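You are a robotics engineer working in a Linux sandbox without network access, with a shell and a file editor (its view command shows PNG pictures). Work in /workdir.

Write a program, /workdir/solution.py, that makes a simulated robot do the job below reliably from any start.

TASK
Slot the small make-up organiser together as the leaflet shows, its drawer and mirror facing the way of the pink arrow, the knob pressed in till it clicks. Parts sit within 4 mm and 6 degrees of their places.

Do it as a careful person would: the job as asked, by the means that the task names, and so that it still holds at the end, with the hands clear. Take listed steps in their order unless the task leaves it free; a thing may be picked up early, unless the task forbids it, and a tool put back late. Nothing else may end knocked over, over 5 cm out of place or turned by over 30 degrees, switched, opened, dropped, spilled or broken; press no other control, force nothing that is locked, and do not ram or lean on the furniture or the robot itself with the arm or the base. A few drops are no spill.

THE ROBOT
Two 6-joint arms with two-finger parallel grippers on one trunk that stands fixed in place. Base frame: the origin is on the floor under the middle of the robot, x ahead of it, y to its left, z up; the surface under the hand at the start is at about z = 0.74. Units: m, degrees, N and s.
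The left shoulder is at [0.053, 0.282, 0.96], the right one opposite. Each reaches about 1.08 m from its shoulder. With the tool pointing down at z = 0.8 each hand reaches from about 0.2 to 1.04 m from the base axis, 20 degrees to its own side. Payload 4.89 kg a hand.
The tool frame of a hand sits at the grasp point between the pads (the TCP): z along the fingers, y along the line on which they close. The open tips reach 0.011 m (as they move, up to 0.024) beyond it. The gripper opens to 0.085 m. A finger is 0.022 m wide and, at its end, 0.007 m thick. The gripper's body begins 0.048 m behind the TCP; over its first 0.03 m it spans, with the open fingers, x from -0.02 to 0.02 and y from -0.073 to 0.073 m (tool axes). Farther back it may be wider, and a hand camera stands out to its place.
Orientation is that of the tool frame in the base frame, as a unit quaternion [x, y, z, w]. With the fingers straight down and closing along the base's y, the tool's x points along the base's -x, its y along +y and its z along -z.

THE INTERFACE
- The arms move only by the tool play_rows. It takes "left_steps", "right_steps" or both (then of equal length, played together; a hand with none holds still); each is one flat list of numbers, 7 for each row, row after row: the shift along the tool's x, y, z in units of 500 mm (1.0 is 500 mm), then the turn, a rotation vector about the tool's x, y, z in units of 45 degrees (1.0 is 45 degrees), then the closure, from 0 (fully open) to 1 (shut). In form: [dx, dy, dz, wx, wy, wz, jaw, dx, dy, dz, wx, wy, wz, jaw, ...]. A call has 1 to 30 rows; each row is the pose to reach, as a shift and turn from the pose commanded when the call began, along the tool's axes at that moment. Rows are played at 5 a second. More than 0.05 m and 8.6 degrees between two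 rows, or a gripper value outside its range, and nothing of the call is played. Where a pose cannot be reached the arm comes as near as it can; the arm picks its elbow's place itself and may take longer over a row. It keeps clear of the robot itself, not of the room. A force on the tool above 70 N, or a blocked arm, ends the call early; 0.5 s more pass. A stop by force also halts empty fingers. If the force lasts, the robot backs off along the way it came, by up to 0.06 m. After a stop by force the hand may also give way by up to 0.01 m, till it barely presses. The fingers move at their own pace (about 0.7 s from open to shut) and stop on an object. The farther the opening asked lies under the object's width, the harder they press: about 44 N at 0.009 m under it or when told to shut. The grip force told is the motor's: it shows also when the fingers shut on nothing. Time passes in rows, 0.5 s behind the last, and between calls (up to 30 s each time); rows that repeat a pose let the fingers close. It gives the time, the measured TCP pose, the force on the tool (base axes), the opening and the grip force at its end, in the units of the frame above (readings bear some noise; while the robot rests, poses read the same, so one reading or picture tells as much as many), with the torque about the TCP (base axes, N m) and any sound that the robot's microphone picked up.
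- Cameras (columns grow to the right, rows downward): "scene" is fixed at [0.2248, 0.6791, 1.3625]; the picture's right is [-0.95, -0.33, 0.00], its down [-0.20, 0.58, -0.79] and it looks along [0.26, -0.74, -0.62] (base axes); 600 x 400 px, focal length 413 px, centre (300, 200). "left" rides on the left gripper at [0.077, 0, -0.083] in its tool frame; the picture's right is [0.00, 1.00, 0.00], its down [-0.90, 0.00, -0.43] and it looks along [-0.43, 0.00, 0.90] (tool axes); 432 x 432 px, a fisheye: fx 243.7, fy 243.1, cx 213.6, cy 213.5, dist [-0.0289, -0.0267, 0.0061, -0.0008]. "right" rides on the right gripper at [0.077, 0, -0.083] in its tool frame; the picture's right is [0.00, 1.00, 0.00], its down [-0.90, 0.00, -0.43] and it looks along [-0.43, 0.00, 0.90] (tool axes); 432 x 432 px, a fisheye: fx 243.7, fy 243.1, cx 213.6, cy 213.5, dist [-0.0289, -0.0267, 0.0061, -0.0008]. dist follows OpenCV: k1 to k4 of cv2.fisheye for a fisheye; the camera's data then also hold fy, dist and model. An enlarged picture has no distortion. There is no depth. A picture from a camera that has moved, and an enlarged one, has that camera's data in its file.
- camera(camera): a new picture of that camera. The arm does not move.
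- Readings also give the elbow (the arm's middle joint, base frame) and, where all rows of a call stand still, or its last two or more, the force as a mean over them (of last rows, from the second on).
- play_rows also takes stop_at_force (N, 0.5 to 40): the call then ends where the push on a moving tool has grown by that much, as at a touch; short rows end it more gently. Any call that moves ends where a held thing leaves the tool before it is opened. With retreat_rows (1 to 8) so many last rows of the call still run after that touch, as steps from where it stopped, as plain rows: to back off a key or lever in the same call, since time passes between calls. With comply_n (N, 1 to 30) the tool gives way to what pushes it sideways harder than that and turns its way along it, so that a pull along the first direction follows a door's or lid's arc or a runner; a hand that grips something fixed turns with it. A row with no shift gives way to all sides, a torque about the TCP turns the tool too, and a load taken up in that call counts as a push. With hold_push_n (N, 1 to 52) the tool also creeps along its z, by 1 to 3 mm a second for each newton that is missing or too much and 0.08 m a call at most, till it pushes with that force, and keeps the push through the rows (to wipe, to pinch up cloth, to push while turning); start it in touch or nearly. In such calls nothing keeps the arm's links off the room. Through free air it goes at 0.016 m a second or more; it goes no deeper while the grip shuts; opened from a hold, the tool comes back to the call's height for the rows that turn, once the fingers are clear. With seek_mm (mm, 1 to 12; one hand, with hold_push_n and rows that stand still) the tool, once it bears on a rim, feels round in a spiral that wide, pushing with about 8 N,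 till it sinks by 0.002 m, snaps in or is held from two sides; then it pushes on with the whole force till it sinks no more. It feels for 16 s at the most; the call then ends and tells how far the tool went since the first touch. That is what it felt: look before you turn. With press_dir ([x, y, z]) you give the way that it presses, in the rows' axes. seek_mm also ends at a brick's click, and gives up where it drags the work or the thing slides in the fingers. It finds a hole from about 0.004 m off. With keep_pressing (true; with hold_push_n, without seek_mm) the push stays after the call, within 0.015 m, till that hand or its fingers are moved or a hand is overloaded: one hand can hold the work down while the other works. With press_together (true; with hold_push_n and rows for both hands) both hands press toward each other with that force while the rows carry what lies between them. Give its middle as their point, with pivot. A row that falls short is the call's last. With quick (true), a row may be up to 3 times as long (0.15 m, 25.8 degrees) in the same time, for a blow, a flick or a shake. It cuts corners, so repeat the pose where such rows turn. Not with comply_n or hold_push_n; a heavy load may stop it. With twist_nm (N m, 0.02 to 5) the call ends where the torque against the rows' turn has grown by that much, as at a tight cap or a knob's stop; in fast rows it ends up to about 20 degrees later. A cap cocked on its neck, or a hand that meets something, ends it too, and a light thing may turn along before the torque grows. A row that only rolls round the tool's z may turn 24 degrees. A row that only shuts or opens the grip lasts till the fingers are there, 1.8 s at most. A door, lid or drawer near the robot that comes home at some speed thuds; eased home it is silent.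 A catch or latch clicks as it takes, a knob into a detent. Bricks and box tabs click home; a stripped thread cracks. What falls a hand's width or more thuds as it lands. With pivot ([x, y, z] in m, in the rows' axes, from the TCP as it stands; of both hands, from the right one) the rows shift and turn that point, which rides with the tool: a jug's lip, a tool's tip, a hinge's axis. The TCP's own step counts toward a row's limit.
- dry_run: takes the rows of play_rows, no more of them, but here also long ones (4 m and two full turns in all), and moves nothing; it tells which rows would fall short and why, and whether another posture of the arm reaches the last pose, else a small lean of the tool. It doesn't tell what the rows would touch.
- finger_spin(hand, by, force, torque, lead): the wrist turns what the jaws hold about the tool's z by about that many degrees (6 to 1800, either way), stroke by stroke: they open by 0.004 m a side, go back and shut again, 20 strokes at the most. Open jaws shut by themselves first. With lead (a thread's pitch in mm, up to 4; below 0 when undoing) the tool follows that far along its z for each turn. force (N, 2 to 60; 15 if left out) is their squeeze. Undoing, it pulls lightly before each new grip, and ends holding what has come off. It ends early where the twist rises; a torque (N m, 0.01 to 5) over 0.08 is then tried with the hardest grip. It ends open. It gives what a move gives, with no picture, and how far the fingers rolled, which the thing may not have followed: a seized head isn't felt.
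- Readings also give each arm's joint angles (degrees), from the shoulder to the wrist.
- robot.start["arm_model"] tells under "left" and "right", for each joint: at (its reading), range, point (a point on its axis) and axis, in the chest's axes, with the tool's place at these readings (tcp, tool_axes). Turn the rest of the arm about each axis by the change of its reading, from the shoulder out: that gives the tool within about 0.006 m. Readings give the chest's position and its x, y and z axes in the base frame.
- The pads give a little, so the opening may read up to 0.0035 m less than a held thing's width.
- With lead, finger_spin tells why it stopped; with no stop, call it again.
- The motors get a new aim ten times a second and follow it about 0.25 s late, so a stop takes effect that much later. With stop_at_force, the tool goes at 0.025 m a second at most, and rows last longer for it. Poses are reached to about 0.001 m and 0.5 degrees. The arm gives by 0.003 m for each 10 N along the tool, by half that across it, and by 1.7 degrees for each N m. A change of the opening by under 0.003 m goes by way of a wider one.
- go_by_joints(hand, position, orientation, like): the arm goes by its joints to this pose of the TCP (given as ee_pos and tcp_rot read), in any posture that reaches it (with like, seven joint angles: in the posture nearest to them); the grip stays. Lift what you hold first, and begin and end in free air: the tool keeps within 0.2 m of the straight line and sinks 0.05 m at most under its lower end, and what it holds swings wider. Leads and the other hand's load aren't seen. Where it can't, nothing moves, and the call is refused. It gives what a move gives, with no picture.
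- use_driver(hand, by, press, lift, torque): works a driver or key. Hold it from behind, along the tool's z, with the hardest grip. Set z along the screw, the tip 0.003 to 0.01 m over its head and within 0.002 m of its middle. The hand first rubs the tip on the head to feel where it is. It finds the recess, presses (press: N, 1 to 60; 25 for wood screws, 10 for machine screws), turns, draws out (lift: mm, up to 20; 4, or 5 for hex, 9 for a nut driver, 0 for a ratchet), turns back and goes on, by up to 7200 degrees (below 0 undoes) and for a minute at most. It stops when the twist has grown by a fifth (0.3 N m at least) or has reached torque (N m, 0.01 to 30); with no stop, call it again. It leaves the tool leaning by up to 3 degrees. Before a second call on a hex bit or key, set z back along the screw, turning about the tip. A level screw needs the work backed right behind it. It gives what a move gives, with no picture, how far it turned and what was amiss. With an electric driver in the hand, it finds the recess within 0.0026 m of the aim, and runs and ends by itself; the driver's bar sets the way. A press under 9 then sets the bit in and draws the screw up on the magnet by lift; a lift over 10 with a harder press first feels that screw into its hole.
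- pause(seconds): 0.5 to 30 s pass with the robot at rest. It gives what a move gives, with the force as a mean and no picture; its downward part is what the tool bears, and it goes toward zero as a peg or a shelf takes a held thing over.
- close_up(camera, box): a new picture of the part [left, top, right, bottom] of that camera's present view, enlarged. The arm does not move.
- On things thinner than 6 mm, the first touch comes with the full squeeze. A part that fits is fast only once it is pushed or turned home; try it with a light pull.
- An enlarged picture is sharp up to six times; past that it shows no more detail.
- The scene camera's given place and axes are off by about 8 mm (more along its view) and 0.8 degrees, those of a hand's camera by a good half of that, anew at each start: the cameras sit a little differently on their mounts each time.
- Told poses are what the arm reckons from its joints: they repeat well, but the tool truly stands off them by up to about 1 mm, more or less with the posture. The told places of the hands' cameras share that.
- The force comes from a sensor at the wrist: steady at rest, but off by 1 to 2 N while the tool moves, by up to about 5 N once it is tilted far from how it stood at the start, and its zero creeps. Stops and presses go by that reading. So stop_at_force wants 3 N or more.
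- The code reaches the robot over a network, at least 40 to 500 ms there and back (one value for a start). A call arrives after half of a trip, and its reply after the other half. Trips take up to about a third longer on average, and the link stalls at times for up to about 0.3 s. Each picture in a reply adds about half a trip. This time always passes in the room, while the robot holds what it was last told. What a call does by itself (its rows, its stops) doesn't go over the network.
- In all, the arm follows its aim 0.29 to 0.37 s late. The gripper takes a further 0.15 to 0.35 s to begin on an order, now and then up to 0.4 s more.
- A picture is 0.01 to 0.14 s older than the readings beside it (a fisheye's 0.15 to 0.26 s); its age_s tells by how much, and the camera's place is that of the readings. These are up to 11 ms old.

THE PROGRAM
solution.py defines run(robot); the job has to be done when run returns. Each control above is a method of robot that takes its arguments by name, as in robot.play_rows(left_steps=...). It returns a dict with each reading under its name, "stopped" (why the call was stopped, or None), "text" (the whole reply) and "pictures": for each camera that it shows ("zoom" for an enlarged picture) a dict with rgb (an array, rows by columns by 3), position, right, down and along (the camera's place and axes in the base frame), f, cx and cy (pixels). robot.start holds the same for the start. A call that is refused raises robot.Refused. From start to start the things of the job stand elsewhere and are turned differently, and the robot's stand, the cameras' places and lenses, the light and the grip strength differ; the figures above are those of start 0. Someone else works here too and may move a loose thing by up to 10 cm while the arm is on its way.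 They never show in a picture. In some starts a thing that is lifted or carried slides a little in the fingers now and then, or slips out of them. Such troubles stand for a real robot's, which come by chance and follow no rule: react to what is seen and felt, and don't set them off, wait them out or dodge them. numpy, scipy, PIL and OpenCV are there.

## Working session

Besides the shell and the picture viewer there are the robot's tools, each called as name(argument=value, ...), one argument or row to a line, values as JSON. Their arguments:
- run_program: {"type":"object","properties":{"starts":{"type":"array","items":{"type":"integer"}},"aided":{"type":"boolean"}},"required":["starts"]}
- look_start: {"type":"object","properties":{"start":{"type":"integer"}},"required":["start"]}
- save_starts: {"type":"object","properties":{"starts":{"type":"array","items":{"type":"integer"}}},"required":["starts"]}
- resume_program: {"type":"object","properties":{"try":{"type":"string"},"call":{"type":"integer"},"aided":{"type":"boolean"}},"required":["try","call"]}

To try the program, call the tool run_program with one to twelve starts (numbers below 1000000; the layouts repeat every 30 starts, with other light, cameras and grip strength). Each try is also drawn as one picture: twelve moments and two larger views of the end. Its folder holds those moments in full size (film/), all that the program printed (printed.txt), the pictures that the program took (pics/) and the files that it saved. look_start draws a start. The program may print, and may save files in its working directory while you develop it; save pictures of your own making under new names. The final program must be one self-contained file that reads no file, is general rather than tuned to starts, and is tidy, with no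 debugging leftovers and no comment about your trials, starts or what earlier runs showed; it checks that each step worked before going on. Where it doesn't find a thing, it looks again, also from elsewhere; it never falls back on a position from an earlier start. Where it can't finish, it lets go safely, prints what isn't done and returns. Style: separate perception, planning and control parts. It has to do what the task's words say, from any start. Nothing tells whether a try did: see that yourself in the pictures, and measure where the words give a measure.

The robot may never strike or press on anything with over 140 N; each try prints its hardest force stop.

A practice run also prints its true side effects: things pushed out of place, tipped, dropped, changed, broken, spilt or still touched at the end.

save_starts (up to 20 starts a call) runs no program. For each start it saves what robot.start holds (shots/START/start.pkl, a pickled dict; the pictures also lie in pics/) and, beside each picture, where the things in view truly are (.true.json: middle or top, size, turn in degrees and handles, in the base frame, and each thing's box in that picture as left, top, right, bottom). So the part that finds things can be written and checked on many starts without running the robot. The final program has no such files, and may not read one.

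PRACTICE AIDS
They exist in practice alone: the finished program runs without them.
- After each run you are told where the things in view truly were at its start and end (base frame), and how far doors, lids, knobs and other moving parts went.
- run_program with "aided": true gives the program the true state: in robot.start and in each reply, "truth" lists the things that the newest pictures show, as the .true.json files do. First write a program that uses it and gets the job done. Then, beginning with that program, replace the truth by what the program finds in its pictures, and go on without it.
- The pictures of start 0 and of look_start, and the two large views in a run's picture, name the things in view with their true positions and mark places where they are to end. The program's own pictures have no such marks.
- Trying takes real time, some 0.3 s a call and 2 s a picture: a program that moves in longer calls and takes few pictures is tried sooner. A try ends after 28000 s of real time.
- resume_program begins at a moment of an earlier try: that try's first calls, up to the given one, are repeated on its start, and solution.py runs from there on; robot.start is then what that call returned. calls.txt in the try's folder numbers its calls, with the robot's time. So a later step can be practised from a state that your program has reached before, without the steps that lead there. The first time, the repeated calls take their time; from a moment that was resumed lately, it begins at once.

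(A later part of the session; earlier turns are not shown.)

View /workdir/pics/m.png

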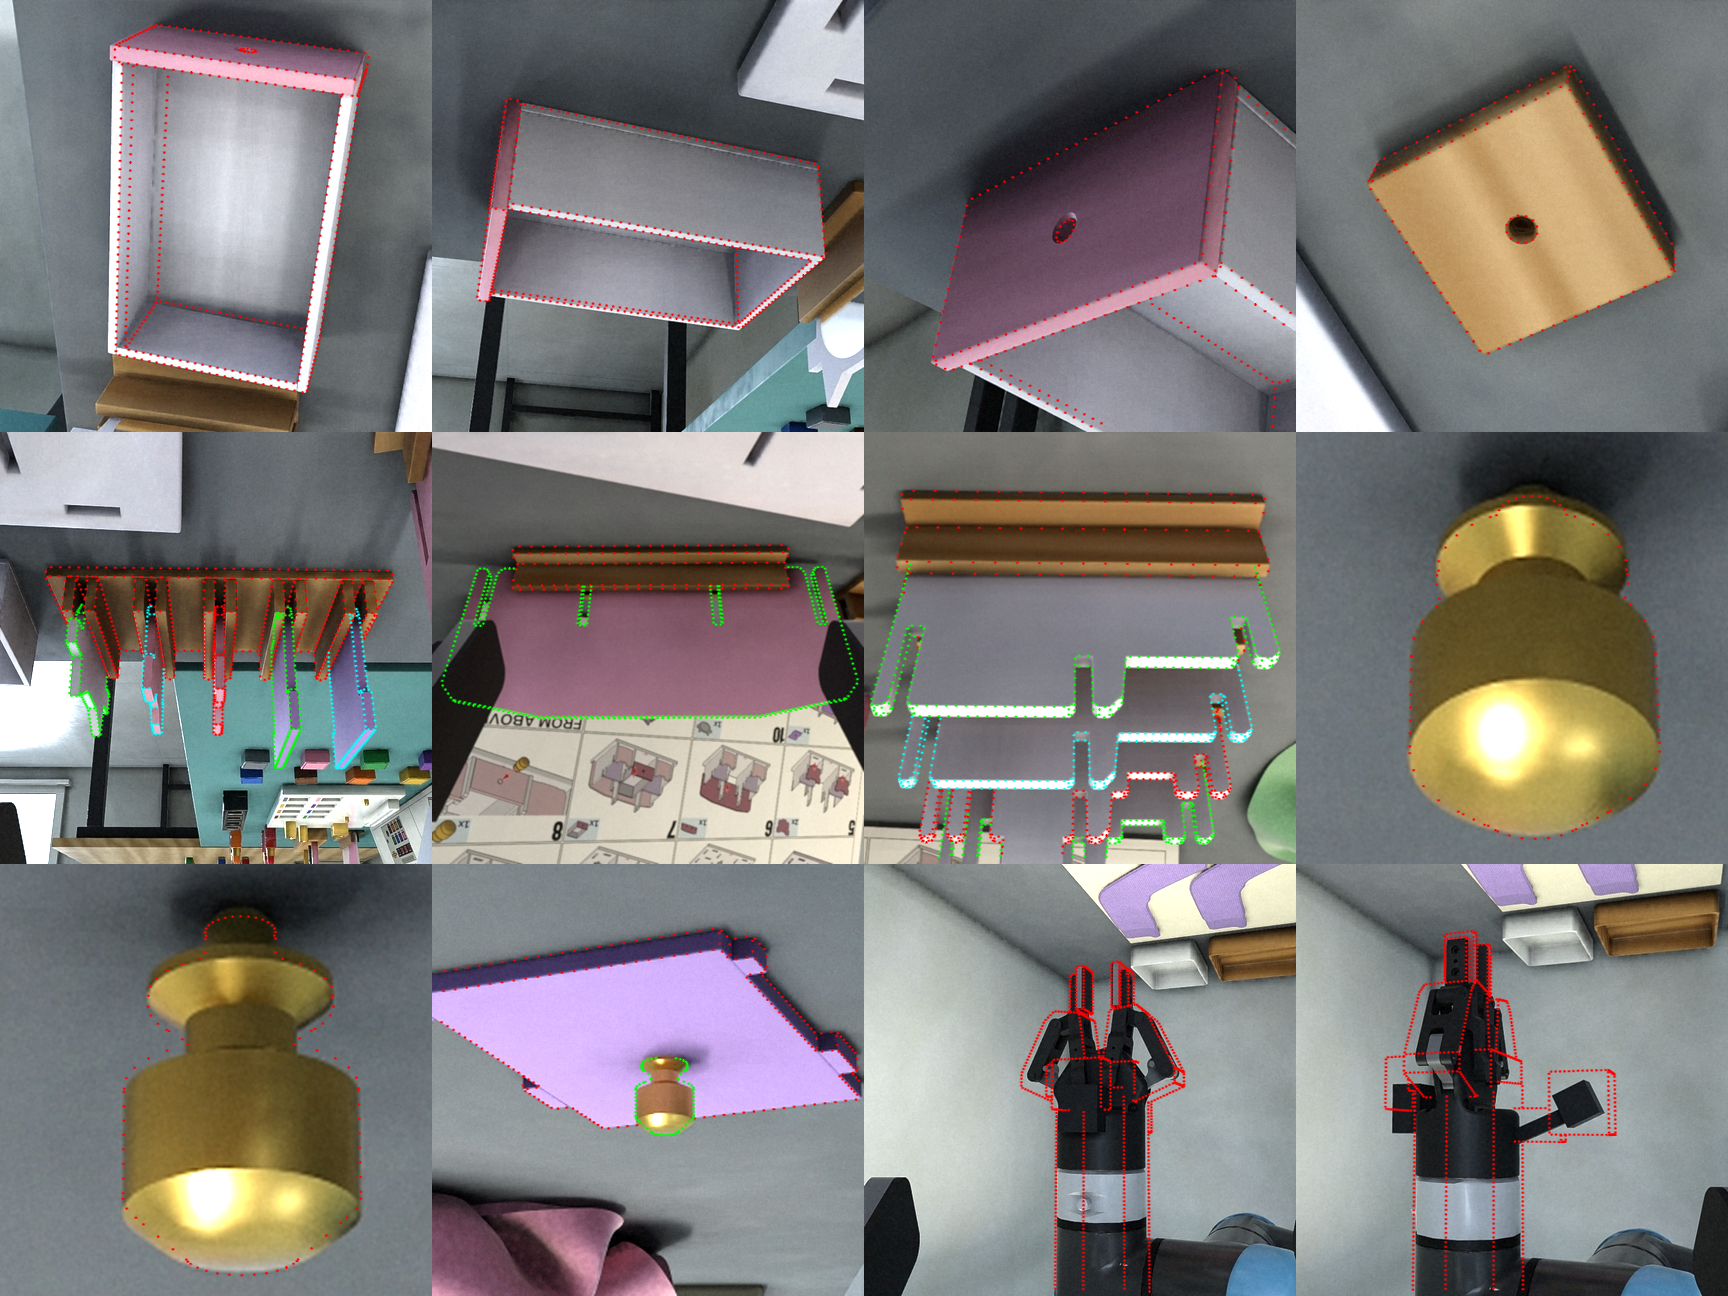

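```bash
cd /workdir && ls -la . src dev runs && cat src/00_head.py
```

```text
.:
total 48
drwxr-xr-x  8 agent agent 4096 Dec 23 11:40 .
drwxr-xr-x 22 root  root  4096 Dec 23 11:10 ..
drwxr-xr-x  2 agent agent 4096 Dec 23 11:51 dev
drwxr-xr-x  2 agent agent 4096 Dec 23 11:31 pics
drwxr-xr-x 15 agent agent 4096 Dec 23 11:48 runs
drwxr-xr-x 42 agent agent 4096 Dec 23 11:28 shots
-rw-r--r--  1 agent agent 4707 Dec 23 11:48 solution.py
drwxr-xr-x  2 agent agent 4096 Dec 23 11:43 src
drwxr-xr-x  3 agent agent 4096 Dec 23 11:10 start0
-rw-r--r--  1 agent agent 1025 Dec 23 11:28 tab.py

dev:
total 52
drwxr-xr-x 2 agent agent 4096 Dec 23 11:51 .
drwxr-xr-x 8 agent agent 4096 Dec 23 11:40 ..
-rw-r--r-- 1 agent agent 2167 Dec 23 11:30 base0.py
-rw-r--r-- 1 agent agent 1288 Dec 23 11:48 c1.py
-rw-r--r-- 1 agent agent  525 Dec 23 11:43 c2.py
-rw-r--r-- 1 agent agent  921 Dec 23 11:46 c3.py
-rw-r--r-- 1 agent agent 2649 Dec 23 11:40 g1.py
-rw-r--r-- 1 agent agent 2074 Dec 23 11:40 g2.py
-rw-r--r-- 1 agent agent 3160 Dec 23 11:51 g3.py
-rw-r--r-- 1 agent agent 3138 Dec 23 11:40 geo.py
-rw-r--r-- 1 agent agent 1041 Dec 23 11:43 lib.py
-rw-r--r-- 1 agent agent  501 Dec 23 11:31 mont.py
-rw-r--r-- 1 agent agent  419 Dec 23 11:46 s0.py

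runs:
total 60
drwxr-xr-x 15 agent agent 4096 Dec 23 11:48 .
drwxr-xr-x  8 agent agent 4096 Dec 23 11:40 ..
drwxr-xr-x  3 agent agent 4096 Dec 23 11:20 002_start1
drwxr-xr-x  4 agent agent 4096 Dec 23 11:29 004_start0
drwxr-xr-x  4 agent agent 4096 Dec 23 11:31 005_start0
drwxr-xr-x  4 agent agent 4096 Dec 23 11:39 006_start0
drwxr-xr-x  4 agent agent 4096 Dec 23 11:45 007_start13
drwxr-xr-x  4 agent agent 4096 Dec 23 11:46 007_start15
drwxr-xr-x  4 agent agent 4096 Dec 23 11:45 007_start22
drwxr-xr-x  4 agent agent 4096 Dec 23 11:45 007_start26
drwxr-xr-x  4 agent agent 4096 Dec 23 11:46 007_start27
drwxr-xr-x  4 agent agent 4096 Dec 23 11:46 007_start4
drwxr-xr-x  4 agent agent 4096 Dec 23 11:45 007_start7
drwxr-xr-x  4 agent agent 4096 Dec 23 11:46 007_start9
drwxr-xr-x  4 agent agent 4096 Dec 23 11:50 008_start0

src:
total 40
drwxr-xr-x 2 agent agent  4096 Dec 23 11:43 .
drwxr-xr-x 8 agent agent  4096 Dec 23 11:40 ..
-rw-r--r-- 1 agent agent 10034 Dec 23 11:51 00_head.py
-rw-r--r-- 1 agent agent  5145 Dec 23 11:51 10_parts.py
-rw-r--r-- 1 agent agent  8879 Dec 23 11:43 20_vision.py
"""Assemble the slot-together make-up organiser with a two-armed robot.

The parts are found by fitting their known shapes to the edges in the hand
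cameras' pictures, and are put together in the order of the leaflet.
Lengths are metres (outlines: millimetres), angles degrees, poses 4x4 matrices.
"""
import itertools

import cv2
import numpy as np
from scipy.spatial.transform import Rotation

MM = 0.001
X, Y, Z = np.eye(3)


# =============================================================================
# Geometry
# =============================================================================

def pose(position=(0.0, 0.0, 0.0), axes=None):
    result = np.eye(4)
    result[:3, 3] = position
    if axes is not None:
        result[:3, :3] = axes
    return result


def shift(x=0.0, y=0.0, z=0.0):
    return pose((x, y, z))


def turn(axis, degrees):
    return pose(axes=Rotation.from_rotvec(np.asarray(axis) * degrees, degrees=True).as_matrix())


def inverse(frame):
    return pose(-frame[:3, :3].T @ frame[:3, 3], frame[:3, :3].T)


def apply(frame, points):
    return np.asarray(points) @ frame[:3, :3].T + frame[:3, 3]


def unit(vectors):
    return vectors / (np.linalg.norm(vectors, axis=-1, keepdims=True) + 1e-12)


def heading(frame):
    """Direction of the frame's x axis, seen from above."""
    return np.degrees(np.arctan2(frame[1, 0], frame[0, 0]))


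def motion(twist):
    """The pose for a shift (m) followed by a rotation vector (degrees)."""
    return pose(twist[:3], Rotation.from_rotvec(twist[3:], degrees=True).as_matrix())


def twist_between(start, end):
    """Shift and rotation vector, in the axes of start, that lead to end."""
    step = inverse(start) @ end
    return np.r_[step[:3, 3], Rotation.from_matrix(step[:3, :3]).as_rotvec(degrees=True)]


def gap(start, end):
    """Distance and angle between two poses."""
    twist = twist_between(start, end)
    return np.linalg.norm(twist[:3]), np.linalg.norm(twist[3:])


def box_corners(low, high):
    return np.array(list(itertools.product(*zip(low, high))))


def cross2(a, b):
    return a[..., 0] * b[..., 1] - a[..., 1] * b[..., 0]


def anticlockwise(polygon):
    polygon = np.asarray(polygon, float)
    return polygon if cross2(polygon, np.roll(polygon, -1, 0)).sum() > 0 else polygon[::-1]


def rectangle(x0, y0, x1, y1):
    return [(x0, y0), (x1, y0), (x1, y1), (x0, y1)]


def ellipse(x, y, radius_x, radius_y, corners=24):
    angles = np.linspace(0, 2 * np.pi, corners, endpoint=False)
    return np.c_[x + radius_x * np.cos(angles), y + radius_y * np.sin(angles)]


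def mirrored(half):
    """The outline that is symmetric about x = 0, from its right half."""
    return list(half) + [(-x, y) for x, y in reversed(half)]


class Slab:
    """An outline (mm) in a frame's xy plane, given a thickness about that plane."""

    def __init__(self, outline, thickness, frame, holes=(), marks=()):
        self.frame = frame
        self.half = thickness * MM / 2
        self.loops = [anticlockwise(outline) * MM] + [anticlockwise(h)[::-1] * MM for h in holes]
        self.marks = [anticlockwise(mark) * MM for mark in marks]
        self.starts = np.vstack(self.loops)
        self.sides = np.vstack([np.roll(loop, -1, 0) - loop for loop in self.loops])
        self.low = np.r_[self.starts.min(0), -self.half]
        self.high = np.r_[self.starts.max(0), self.half]

    def covers(self, flat):
        """Which points of the slab's plane lie within its outline."""
        offset = flat[:, None] - self.starts
        spans = (offset[..., 1] >= 0) != (offset[..., 1] >= self.sides[:, 1])
        left = cross2(self.sides, offset) * self.sides[:, 1] > 0
        return (spans & left).sum(1) % 2 == 1

    def blocks(self, points, eye):
        """Which of the sight lines from points to eye pass through the slab."""
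        back = inverse(self.frame)
        start = apply(back, points)
        way = apply(back, eye) - start + 1e-12
        bounds = (np.array([self.low, self.high])[:, None] - start) / way
        enter = np.maximum(bounds.min(0).max(1), 0)
        leave = np.minimum(bounds.max(0).min(1), 1)
        blocked = enter < leave
        if blocked.any():
            first = (start + way * enter[:, None])[blocked, :2]
            chord = (way * (leave - enter)[:, None])[blocked, None, :2]
            offset = self.starts - first[:, None]
            slant = cross2(chord, self.sides) + 1e-18
            on_chord, on_side = cross2(offset, self.sides) / slant, cross2(offset, chord) / slant
            cuts = (np.abs(on_chord - 0.5) < 0.5) & (np.abs(on_side - 0.5) <= 0.5)
            blocked[blocked] = cuts.any(1) | self.covers(first)
        return blocked

    def edges(self, spacing):
        """Edge samples as rows of (point, direction, the two adjoining faces' normals)."""
        rows = []

        def add(start, end, first, second):
            length = np.linalg.norm(end - start)
            count = max(1, int(round(length / spacing)))
            for share in (np.arange(count) + 0.5) / count:
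                rows.append([start + share * (end - start), (end - start) / length, first, second])

        for loop in self.loops:
            corners = np.c_[loop, np.zeros(len(loop))]
            normals = np.cross(unit(np.roll(corners, -1, 0) - corners), Z)
            for k, (start, end) in enumerate(zip(corners, np.roll(corners, -1, 0))):
                for face in (Z, -Z):
                    add(start + face * self.half, end + face * self.half, face, normals[k])
                if normals[k] @ normals[k - 1] < 0.9:
                    add(start - Z * self.half, start + Z * self.half, normals[k - 1], normals[k])
        for mark in self.marks:
            corners = np.c_[mark, np.full(len(mark), self.half)]
            for start, end in zip(corners, np.roll(corners, -1, 0)):
                add(start, end, Z, Z)
        rows = np.array(rows) @ self.frame[:3, :3].T
        rows[:, 0] += self.frame[:3, 3]
        return rows

    def filling(self, spacing):
        """Points spread over the slab's two faces."""
        lines = [np.linspace(a, b, int((b - a) / spacing) + 2) for a, b in
                 zip(self.low[:2] + 0.2 * MM, self.high[:2] - 0.2 * MM)]
        flat = np.array(list(itertools.product(*lines)))
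        flat = flat[self.covers(flat)]
        faces = [np.c_[flat, np.full(len(flat), z)] for z in (-self.half, self.half)]
        return apply(self.frame, np.vstack(faces))


def block(low, high):
    """An axis-aligned box between two corners (mm)."""
    return Slab(rectangle(*low[:2], *high[:2]), abs(high[2] - low[2]),
                shift(z=(low[2] + high[2]) / 2 * MM))


class Shape:
    """A rigid body made of slabs."""

    def __init__(self, slabs, spacing=3 * MM):
        self.slabs = slabs
        self.edges = np.vstack([slab.edges(spacing) for slab in slabs])
        self.low, self.high = self.edges[:, 0].min(0), self.edges[:, 0].max(0)
        self.corners = box_corners(self.low, self.high)

    def blocks(self, points, eye):
        blocked = np.zeros(len(points), bool)
        for slab in self.slabs:
            blocked |= slab.blocks(points, eye)
        return blocked

    def contour(self, eye):
        """Points and directions of the edges that face an eye."""
        points, directions, first, second = self.edges.transpose(1, 0, 2)
        sight = unit(eye - points)
        facing = np.c_[(first * sight).sum(1), (second * sight).sum(1)]
        grazed = (facing.min(1) > 0) & (facing.min(1) < 0.12)
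        keep = (facing.max(1) > 0) & ~grazed
        return points[keep], directions[keep]

    def filling(self, spacing):
        return np.vstack([slab.filling(spacing) for slab in self.slabs] + [self.edges[::2, 0]])


class Turned:
    """A body of revolution about z, from (radius, height) points in mm."""

    def __init__(self, profile):
        self.radii, self.heights = np.array(profile, float).T * MM
        self.low = np.r_[[-self.radii.max()] * 2, self.heights[0]]
        self.high = np.r_[[self.radii.max()] * 2, self.heights[-1]]
        self.corners = box_corners(self.low, self.high)

    def rings(self, count):
        return np.dstack([np.multiply.outer(self.radii, ellipse(0, 0, 1, 1, count)),
                          np.repeat(self.heights[:, None], count, 1)])

    def meets(self, points, ways, distances):
        probes = points[:, None] + ways[:, None] * distances[:, None]
        radii = np.interp(probes[..., 2], self.heights, self.radii, 0, 0)
        return (np.linalg.norm(probes[..., :2], axis=2) < radii - 0.1 * MM).any(1)

    def blocks(self, points, eye):
        ways = unit(eye - points)
        ahead = np.maximum(((self.low + self.high) / 2 - points)[:, None] @ ways[..., None] - 15 * MM, 0)
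        return self.meets(points + ways * ahead[:, 0], ways, np.arange(0, 30, 0.6) * MM)

    def contour(self, eye):
        """Points and directions on the silhouette."""
        points = [self.rings(28).reshape(-1, 3)]
        directions = [unit(np.cross(Z, points[0]))]
        bearing, distance = np.arctan2(eye[1], eye[0]), np.hypot(eye[0], eye[1]) + 1e-9
        for height in np.arange(self.heights[0] + 0.5 * MM, self.heights[-1], MM):
            radius, above = np.interp([height, height + 1e-5], self.heights, self.radii)
            slope = (above - radius) / 1e-5
            cosine = (radius + slope * (eye[2] - height)) / distance
            for angle in bearing + np.array([-1, 1]) * np.arccos(cosine) if abs(cosine) < 1 else ():
                outward = np.array([np.cos(angle), np.sin(angle), 0])
                points.append([outward * radius + Z * height])
                directions.append([unit(outward * slope + Z)])
        points, directions = np.vstack(points), np.vstack(directions)
        keep = ~self.meets(points, unit(eye - points), np.arange(-24, 24, 0.3) * MM)
        return points[keep], directions[keep]

    def filling(self, spacing):
        return self.rings(max(6, int(2 * np.pi * self.radii.max() / spacing))).reshape(-1, 3)
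```

```bash
cd /workdir && cat src/10_parts.py src/20_vision.py && cat dev/lib.py dev/base0.py
```

```text
# =============================================================================
# The parts, and their places on the organiser's floor
# (floor frame: x along it, y away from the pink arrow, z up from its top face)
# =============================================================================

TABLE_Z = 0.74
PANEL = 5
FLOOR_THICKNESS = 10 * MM
UPRIGHT = turn(X, 90)
TALL_X, LOW_X, POCKET_X = 42.5, 107.5, 75
FRONT_Y, BACK_Y, MAST_Y = -54, 57, 19


def panel(outline, marks=()):
    """A panel standing in its own xz plane; marks are on the face towards -y."""
    return Shape([Slab(outline, PANEL, UPRIGHT, marks=marks)])


def tab(middle):
    return [(middle + x, z) for x, z in ((-12, 0), (-12, -6.4), (-10.4, -8), (10.4, -8), (12, -6.4), (12, 0))]


def notch(middle, top, bottom, width=5.8):
    half = [(width / 2 + 1.8, top), (width / 2, top - 1.8), (width / 2, bottom)]
    return [(middle + x, z) for x, z in mirrored(half)]


def wall(rear_top, front_top):
    return panel([(-65, 0)] + tab(-32) + tab(30) + [(65, 0), (65, 77), (64, 78)] + notch(BACK_Y, 78, 42)
                 + rear_top + notch(0, 78, 55.7) + [(-8, 78), (-12, 73), (-13.7, 56)]
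                 + front_top + notch(FRONT_Y, 56, 35.6) + [(-62, 56), (-65, 53)])


def pocket_panel(shoulder, top):
    return panel(mirrored(tab(0)[3:] + [(25.6, 0), (29.6, 8), (29.6, shoulder), (35, shoulder)] + top))


def floor_shape():
    slots = [rectangle(side * x - 2.8, y - 12.3, side * x + 2.8, y + 12.3)
             for side in (-1, 1) for x in (TALL_X, LOW_X) for y in (-32, 30)]
    slots += [rectangle(side * POCKET_X - 12.3, y - 2.8, side * POCKET_X + 12.3, y + 2.8)
              for side in (-1, 1) for y in (FRONT_Y, 0)]
    arrow = [(-10, -57.3), (10, -57.3), (0, -68)]
    return Shape([Slab(rectangle(-120, -70, 120, 70), 10, shift(z=-5 * MM), slots, [arrow])], 4 * MM)


FLOOR = floor_shape()
LOW_SIDE = wall([], [])
TALL_WALL = wall(notch(42, 78, 46, 10.8) + [(31, 78), (31, 137.5), (28.5, 140)] + notch(MAST_Y, 140, 126)
                 + [(9.5, 140), (7, 137.5), (7, 78)], notch(-31.2, 56, 46, 20.8))
DIVIDER = pocket_panel(56, [(35, 78)])
POCKET_FRONT = pocket_panel(36, [(35, 56), (17, 56), (10, 48)])
BACK = panel(mirrored([(x + dx, z) for x in (TALL_X, LOW_X) for dx, z in
                       ((-5.7, 0), (-2.9, 4.5), (-2.9, 42.4), (2.9, 42.4), (2.9, 4.5), (5.7, 0))]
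                      + [(119, 0), (119, 78), (110, 87), (60, 96)]))
MIRROR = panel(mirrored([(13, 0), (25.7, 7), (35.2, 19), (37.7, 31), (48.5, 31), (48.5, 45), (34, 45),
                         (31.3, 67), (12.5, 56)]), marks=[ellipse(0, 27.5, 31, 23.2)])
COVER = Shape([Slab(mirrored([(39.4, -59.5), (39.4, -35.7), (44.8, -35.7), (44.8, -15.7), (39.4, -15.7),
                              (39.4, 42.5), (44.8, 42.5), (44.8, 52.5), (39.4, 52.5), (39.4, 59.5)]),
                    PANEL, shift(z=2.5 * MM))])
DRAWER = Shape([Slab(rectangle(-39, 0, 39, 43.5), PANEL, shift(y=-57 * MM) @ UPRIGHT,
                     marks=[ellipse(0, 22, 2.7, 2.7, 12)]),
                Slab(mirrored([(34, 55.5), (34, -54.5), (38, -54.5), (38, 59.5)]), 40, shift(z=20 * MM))])
KNOB = Turned([(2.3, -15), (2.3, -10.4), (6, -10.39), (6, -9.6), (3.5, -7.6), (3.5, -6), (7.5, -3.8),
               (7.5, 3.8), (3.6, 7.6)])
HOLDER = Shape([Slab(rectangle(-25, -25, 25, 25), 12, shift(z=6 * MM), marks=[ellipse(0, 0, 3.3, 3.3, 12)])])


def rack(length, depth, height, grooves):
    ribs = [block((-length / 2, y + side * 3.3, 6), (length / 2, y + side * 8.3, height))
            for y in grooves for side in (-1, 1)]
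    return Shape([block((-length / 2, -depth / 2, 0), (length / 2, depth / 2, 6))] + ribs, 8 * MM)


def finger_reach(opening):
    """How far the finger tips stand beyond the TCP."""
    return np.sqrt(0.0575 ** 2 - (opening / 2 - 0.0057) ** 2) - 0.0334


def gripper(opening, margin=0):
    """The hand's shape in the tool frame, grown by a margin (mm) except at the pads."""
    inner, tip = opening / 2 / MM, finger_reach(opening) / MM
    knuckle, knuckle_z = 65 + 0.19 * inner + margin, -62 - 0.55 * inner
    across = pose(axes=np.c_[Y, Z, X])
    slabs = []
    for side in (-1, 1):
        for width, outline in (
                (22, rectangle(inner, tip - 38, inner + 7, tip)),
                (16 + 2 * margin, rectangle(inner + 7, tip - 42, inner + 14 + margin, tip - 6 + margin / 2)),
                (38 + 2 * margin, [(inner + 1, tip - 43), (inner + 24, tip - 40 + margin),
                                   (inner + 33 + margin, tip - 48 + margin), (knuckle, knuckle_z + margin),
                                   (knuckle, knuckle_z - 12 - margin), (35, -95), (5, -80)])):
            slabs.append(Slab([(side * y, z) for y, z in outline], width, across))
    for low, high in (((-30, -38, -90), (30, 38, -64)), ((-57, -20, -102), (-35, 20, -64)),
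                      ((64, -17, -120), (103, 17, -78)), ((30, -8, -125), (70, 8, -102))):
        slabs.append(block(np.array(low) - margin, np.array(high) + margin))
    slabs.append(Slab(ellipse(0, 0, 41 + margin, 41 + margin, 8), 215 + 2 * margin, shift(z=-192 * MM)))
    return Shape(slabs, 20 * MM)


# =============================================================================
# Perception: fitting shapes to the edges in pictures
# =============================================================================

class Node:
    """A frame that rides on a parent frame, optionally carrying a shape."""

    def __init__(self, local, parent=None, shape=None, name=""):
        self.local, self.parent, self.shape, self.name = local, parent, shape, name

    @property
    def world(self):
        return self.local if self.parent is None else self.parent.world @ self.local

    def rides_on(self, other):
        return self is other or (self.parent is not None and self.parent.rides_on(other))

    def attach(self, parent):
        """Change the parent and stay in place."""
        self.local = self.world if parent is None else inverse(parent.world) @ self.world
        self.parent = parent

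    def corners(self):
        return apply(self.world, self.shape.corners)


def slack(x=0.0, y=0.0, z=0.0, about_x=0.0, about_y=0.0, about_z=0.0):
    """How far a node may be off, in mm and degrees along its own axes."""
    return np.array([x * MM, y * MM, z * MM, about_x, about_y, about_z])


def camera_pose(picture):
    axes = np.c_[picture["right"], picture["down"], picture["along"]]
    return pose(picture["position"], Rotation.from_matrix(axes).as_matrix())


def project(lens, points):
    """Pixels of points given in the camera's frame."""
    flat = points[..., :2]
    if lens.get("model") == "fisheye":
        radius = np.linalg.norm(flat, axis=-1, keepdims=True) + 1e-12
        angle = np.arctan2(radius, points[..., 2:])
        flat = flat / radius * angle * np.polyval([*lens["dist"][::-1], 1], np.minimum(angle, 1.3) ** 2)
    else:
        flat = flat / np.maximum(points[..., 2:], 1e-3)
    return flat * (lens["f"], lens.get("fy", lens["f"])) + (lens["cx"] - 0.5, lens["cy"] - 0.5)


def sample(image, pixels, interpolation=cv2.INTER_LINEAR):
    """Image values at an array of pixels with at least two leading axes."""
    grid = pixels.reshape(len(pixels), -1, 2).astype(np.float32)
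    values = cv2.remap(image, grid, None, interpolation, borderMode=cv2.BORDER_REPLICATE)
    return values.reshape(pixels.shape[:-1] + image.shape[2:])


class View:
    """A picture together with the node of the camera that took it."""

    def __init__(self, picture, camera):
        self.lens, self.camera = picture, camera
        self.image = cv2.GaussianBlur(picture["rgb"].astype(np.float32), (0, 0), 0.8)

    def pixels(self, points):
        return project(self.lens, apply(inverse(self.camera.world), points))

    def contains(self, pixels, border=4):
        return ((pixels > border) & (pixels < np.array(self.image.shape[1::-1]) - 1 - border)).all(-1)

    def unhidden(self, points, screens):
        """Which points lie in the picture with none of the screens before them."""
        eye = self.camera.world[:3, 3]
        seen = self.contains(self.pixels(points))
        nearer = points + unit(eye - points) * 0.6 * MM
        for screen in screens:
            back = inverse(screen.world)
            seen[seen] = ~screen.shape.blocks(apply(back, nearer[seen]), apply(back, eye))
        return seen

    def visible_edges(self, item, screens):
        """Edge samples of an item, in its own frame, that this view shows."""
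        frame = item.world
        points, directions = item.shape.contour(apply(inverse(frame), self.camera.world[:3, 3]))
        seen = self.unhidden(apply(frame, points), {item, *screens})
        return points[seen], directions[seen]

    def edge_normals(self, frame, points, directions):
        """Pixels of edge samples, and the directions across the edges there."""
        pixels = self.pixels(apply(frame, points))
        along = unit(self.pixels(apply(frame, points + directions * 0.1 * MM)) - pixels)
        return pixels, along[:, ::-1] * (1, -1)

    def contrast_across(self, pixels, normals, offsets):
        """Relative change of colour per pixel, at offsets along the normals."""
        steps = np.r_[offsets[0] - 0.5, offsets, offsets[-1] + 0.5]
        line = pixels[:, None] + steps[:, None] * normals[:, None]
        along = (normals[:, ::-1] * (1, -1))[:, None]
        profile = sum(sample(self.image, line + k * along, cv2.INTER_CUBIC) for k in (-1.6, 0, 1.6)) / 3
        change = np.linalg.norm(profile[:, 2:] - profile[:, :-2], axis=2)
        return change / (np.linalg.norm(profile, axis=2).mean(1, keepdims=True) + 30)

    def nearest_edges(self, pixels, normals, reach):
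        """Offset along each normal to the most likely edge, and its contrast."""
        offsets = np.arange(-np.ceil(reach) - 0.5, np.ceil(reach) + 0.6, 0.5)
        contrast = self.contrast_across(pixels, normals, offsets)
        before, here, after = contrast[:, :-2], contrast[:, 1:-1], contrast[:, 2:]
        peaks = np.where((here >= before) & (here > after), here, 0)
        merit = peaks / (peaks + 0.06) * np.exp(-(offsets[1:-1] / reach) ** 2)
        best = np.arange(len(pixels)), merit.argmax(1)
        fraction = 0.5 * (after[best] - before[best]) / (2 * here[best] - before[best] - after[best] + 1e-9)
        return offsets[1:-1][best[1]] + 0.5 * np.clip(fraction, -1, 1), peaks[best]


FAINTEST_EDGE = 0.012


class Fit:
    """Moves the free nodes until the items' edges lie on those in the views.

    free maps nodes to their slack; screens are the nodes that may hide edges;
    reaches are the search distances (mm) of the successive rounds.
    """

    def __init__(self, views, items, free, screens=(), reaches=(3, 2, 1.2, 0.8)):
        self.views, self.items, self.screens = views, items, [*items, *screens]
        self.nodes = list(free)
        self.scale = np.concatenate([free[node] for node in self.nodes])
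        self.origins = [node.local for node in self.nodes]
        self.state = np.zeros(len(self.scale))
        self.information = np.eye(len(self.scale))
        for reach in reaches:
            self.matches = [match for view in views for item in items
                            for match in self._match(view, item, reach * MM)]
            for _ in range(4):
                self._improve()

    def _match(self, view, item, reach):
        points, directions = view.visible_edges(item, self.screens)
        if len(points):
            pixels, normals = view.edge_normals(item.world, points, directions)
            distance = np.linalg.norm(apply(item.world, points) - view.camera.world[:3, 3], axis=1)
            reach = np.clip(reach * view.lens["f"] / np.median(distance), 2, 40)
            offsets, contrast = view.nearest_edges(pixels, normals, reach)
            trust = np.where(contrast > FAINTEST_EDGE, contrast / (contrast + 0.03), 0)
            yield view, item, points, pixels + offsets[:, None] * normals, normals, trust, reach

    def _improve(self):
        self.information, pull = np.eye(len(self.scale)), -self.state
        for view, item, points, targets, normals, trust, reach in self.matches:
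            placed = apply(item.world, points)
            pixels = view.pixels(placed)
            misses = ((targets - pixels) * normals).sum(1)
            slope = np.stack([((view.pixels(placed + axis * 1e-5) - pixels) * normals).sum(1) / 1e-5
                              for axis in (X, Y, Z)], 1)
            columns = []
            for node in self.nodes:
                frame = node.world
                sign = int(item.rides_on(node)) - int(view.camera.rides_on(node))
                lever = np.radians(np.cross(placed - frame[:3, 3], slope))
                columns += [sign * slope @ frame[:3, :3], sign * lever @ frame[:3, :3]]
            jacobian = np.hstack(columns) * self.scale
            weights = 0.5 * trust / (1 + (misses / max(0.7, 0.25 * reach)) ** 2)
            self.information = self.information + jacobian.T @ (jacobian * weights[:, None])
            pull = pull + jacobian.T @ (weights * misses)
        self.state = self.state + np.linalg.solve(self.information, pull)
        for node, origin, twist in zip(self.nodes, self.origins, (self.state * self.scale).reshape(-1, 6)):
            node.local = origin @ motion(twist)

    def agreement(self, item=None, view=None):
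        """Share of the visible edge samples that have an edge of the picture on them."""
        hits = []
        for its_view, its_item, points, targets, normals, trust, reach in self.matches:
            if item in (None, its_item) and view in (None, its_view):
                misses = ((targets - its_view.pixels(apply(its_item.world, points))) * normals).sum(1)
                hits += list((np.abs(misses) < max(1.0, 0.5 * reach)) & (trust > 0))
        return float(np.sum(hits)) / max(len(hits), 12)

    def undo(self):
        for node, origin in zip(self.nodes, self.origins):
            node.local = origin
import glob,pickle,sys,time,json
exec(''.join(open(f).read() for f in sorted(glob.glob('/workdir/src/*.py'))))
np.set_printoptions(precision=2,suppress=True,linewidth=200)
def load(n): return pickle.load(open(f'/workdir/runs/{n}.pkl','rb'))
def tw(a,b): return twist_between(a,b)*[1000,1000,1000,1,1,1]
def overlay(view,items,screens=(),s=1,gain=1.4):
    im=np.clip(view.lens['rgb'][...,::-1]*gain,0,255).astype(np.uint8);im=cv2.resize(im,None,fx=s,fy=s,interpolation=cv2.INTER_CUBIC)
    for k,it in enumerate(items):
        p,d=view.visible_edges(it,[*items,*screens])
        for u in view.pixels(apply(it.world,p)):
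            cv2.circle(im,tuple(int(round(x)) for x in ((u+.5)*s-.5)*16),10,[(0,0,255),(0,255,0),(255,255,0)][k%3],-1,cv2.LINE_AA,4)
    return im
def mont(ims,cols,out='/workdir/pics/m.png'):
    ims=[cv2.resize(i,ims[0].shape[1::-1]) if i.shape!=ims[0].shape else i for i in ims]
    while len(ims)%cols: ims.append(ims[0]*0)
    cv2.imwrite(out,np.vstack([np.hstack(ims[i:i+cols]) for i in range(0,len(ims),cols)]))
import numpy as np, cv2, pickle
from scipy.spatial.transform import Rotation as Rot
def Rz(a): return Rot.from_euler('z',a,degrees=True).as_matrix()
def Ry(a): return Rot.from_euler('y',a,degrees=True).as_matrix()
def Rx(a): return Rot.from_euler('x',a,degrees=True).as_matrix()
DOWN=np.diag([-1.,1,-1])
class Arm:
    def __init__(s,robot,h):
        s.r=robot;s.h=h;s.last=robot.start;s.sync();s.jaw=0.
    def meas(s): return np.array(s.last[s.h+'_ee_pos']),Rot.from_quat(s.last[s.h+'_tcp_rot']).as_matrix()
    def sync(s): s.p,s.R=s.meas()
    def go(s,p=None,R=None,jaw=None,step=0.045,hold=1,**kw):
        p=s.p if p is None else np.array(p,float);R=s.R if R is None else R
        if jaw is not None:s.jaw=jaw
        while True:
            d=s.R.T@(p-s.p);w=Rot.from_matrix(s.R.T@R).as_rotvec(degrees=True)
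            n=max(1,int(np.ceil(max(np.linalg.norm(d)/step,np.linalg.norm(w)/8.4))))
            m=min(n,30-hold);rows=[]
            for i in list(range(1,m+1))+[m]*hold: rows+=[*(d*i/n/0.5),*(w*i/n/45),s.jaw]
            s.last=s.r.play_rows(**{s.h+'_steps':[float(x) for x in rows]},**kw)
            if s.last['stopped']:
                print('stopped',s.last['stopped']);s.sync();return s.last
            s.p=s.p+s.R@d*m/n;s.R=s.R@Rot.from_rotvec(w*m/n,degrees=True).as_matrix()
            if m==n:return s.last
def proj(c,P):
    P=np.atleast_2d(P)-c['position'];x=P@c['right'];y=P@c['down'];z=P@c['along']
    if c.get('model')=='fisheye':
        r=np.hypot(x,y)+1e-12;t=np.arctan2(r,z);k=c['dist'];td=t*(1+k[0]*t**2+k[1]*t**4+k[2]*t**6+k[3]*t**8)
        return np.c_[c['cx']+c['f']*td*x/r,c['cy']+c['fy']*td*y/r]
    return np.c_[c['cx']+c['f']*x/z,c['cy']+c.get('fy',c['f'])*y/z]
def save(name,pic):
    cv2.imwrite(name+'.png',pic['rgb'][:,:,::-1]);pickle.dump(pic,open(name+'.pkl','wb'))
def zoom(robot,cam,c,P,m=5):
    u=proj(c,P);a=u.min(0)-m;b=u.max(0)+m
    return robot.close_up(camera=cam,box=[float(max(0,a[0])),float(max(0,a[1])),float(min(432,b[0])),float(min(432,b[1]))])['pictures']['zoom']
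def box(c,s,yaw):
    return np.array([np.array(c)+Rz(yaw)@(np.array(s)*[i,j,k]/2) for i in(-1,1) for j in(-1,1) for k in(-1,1)])
```

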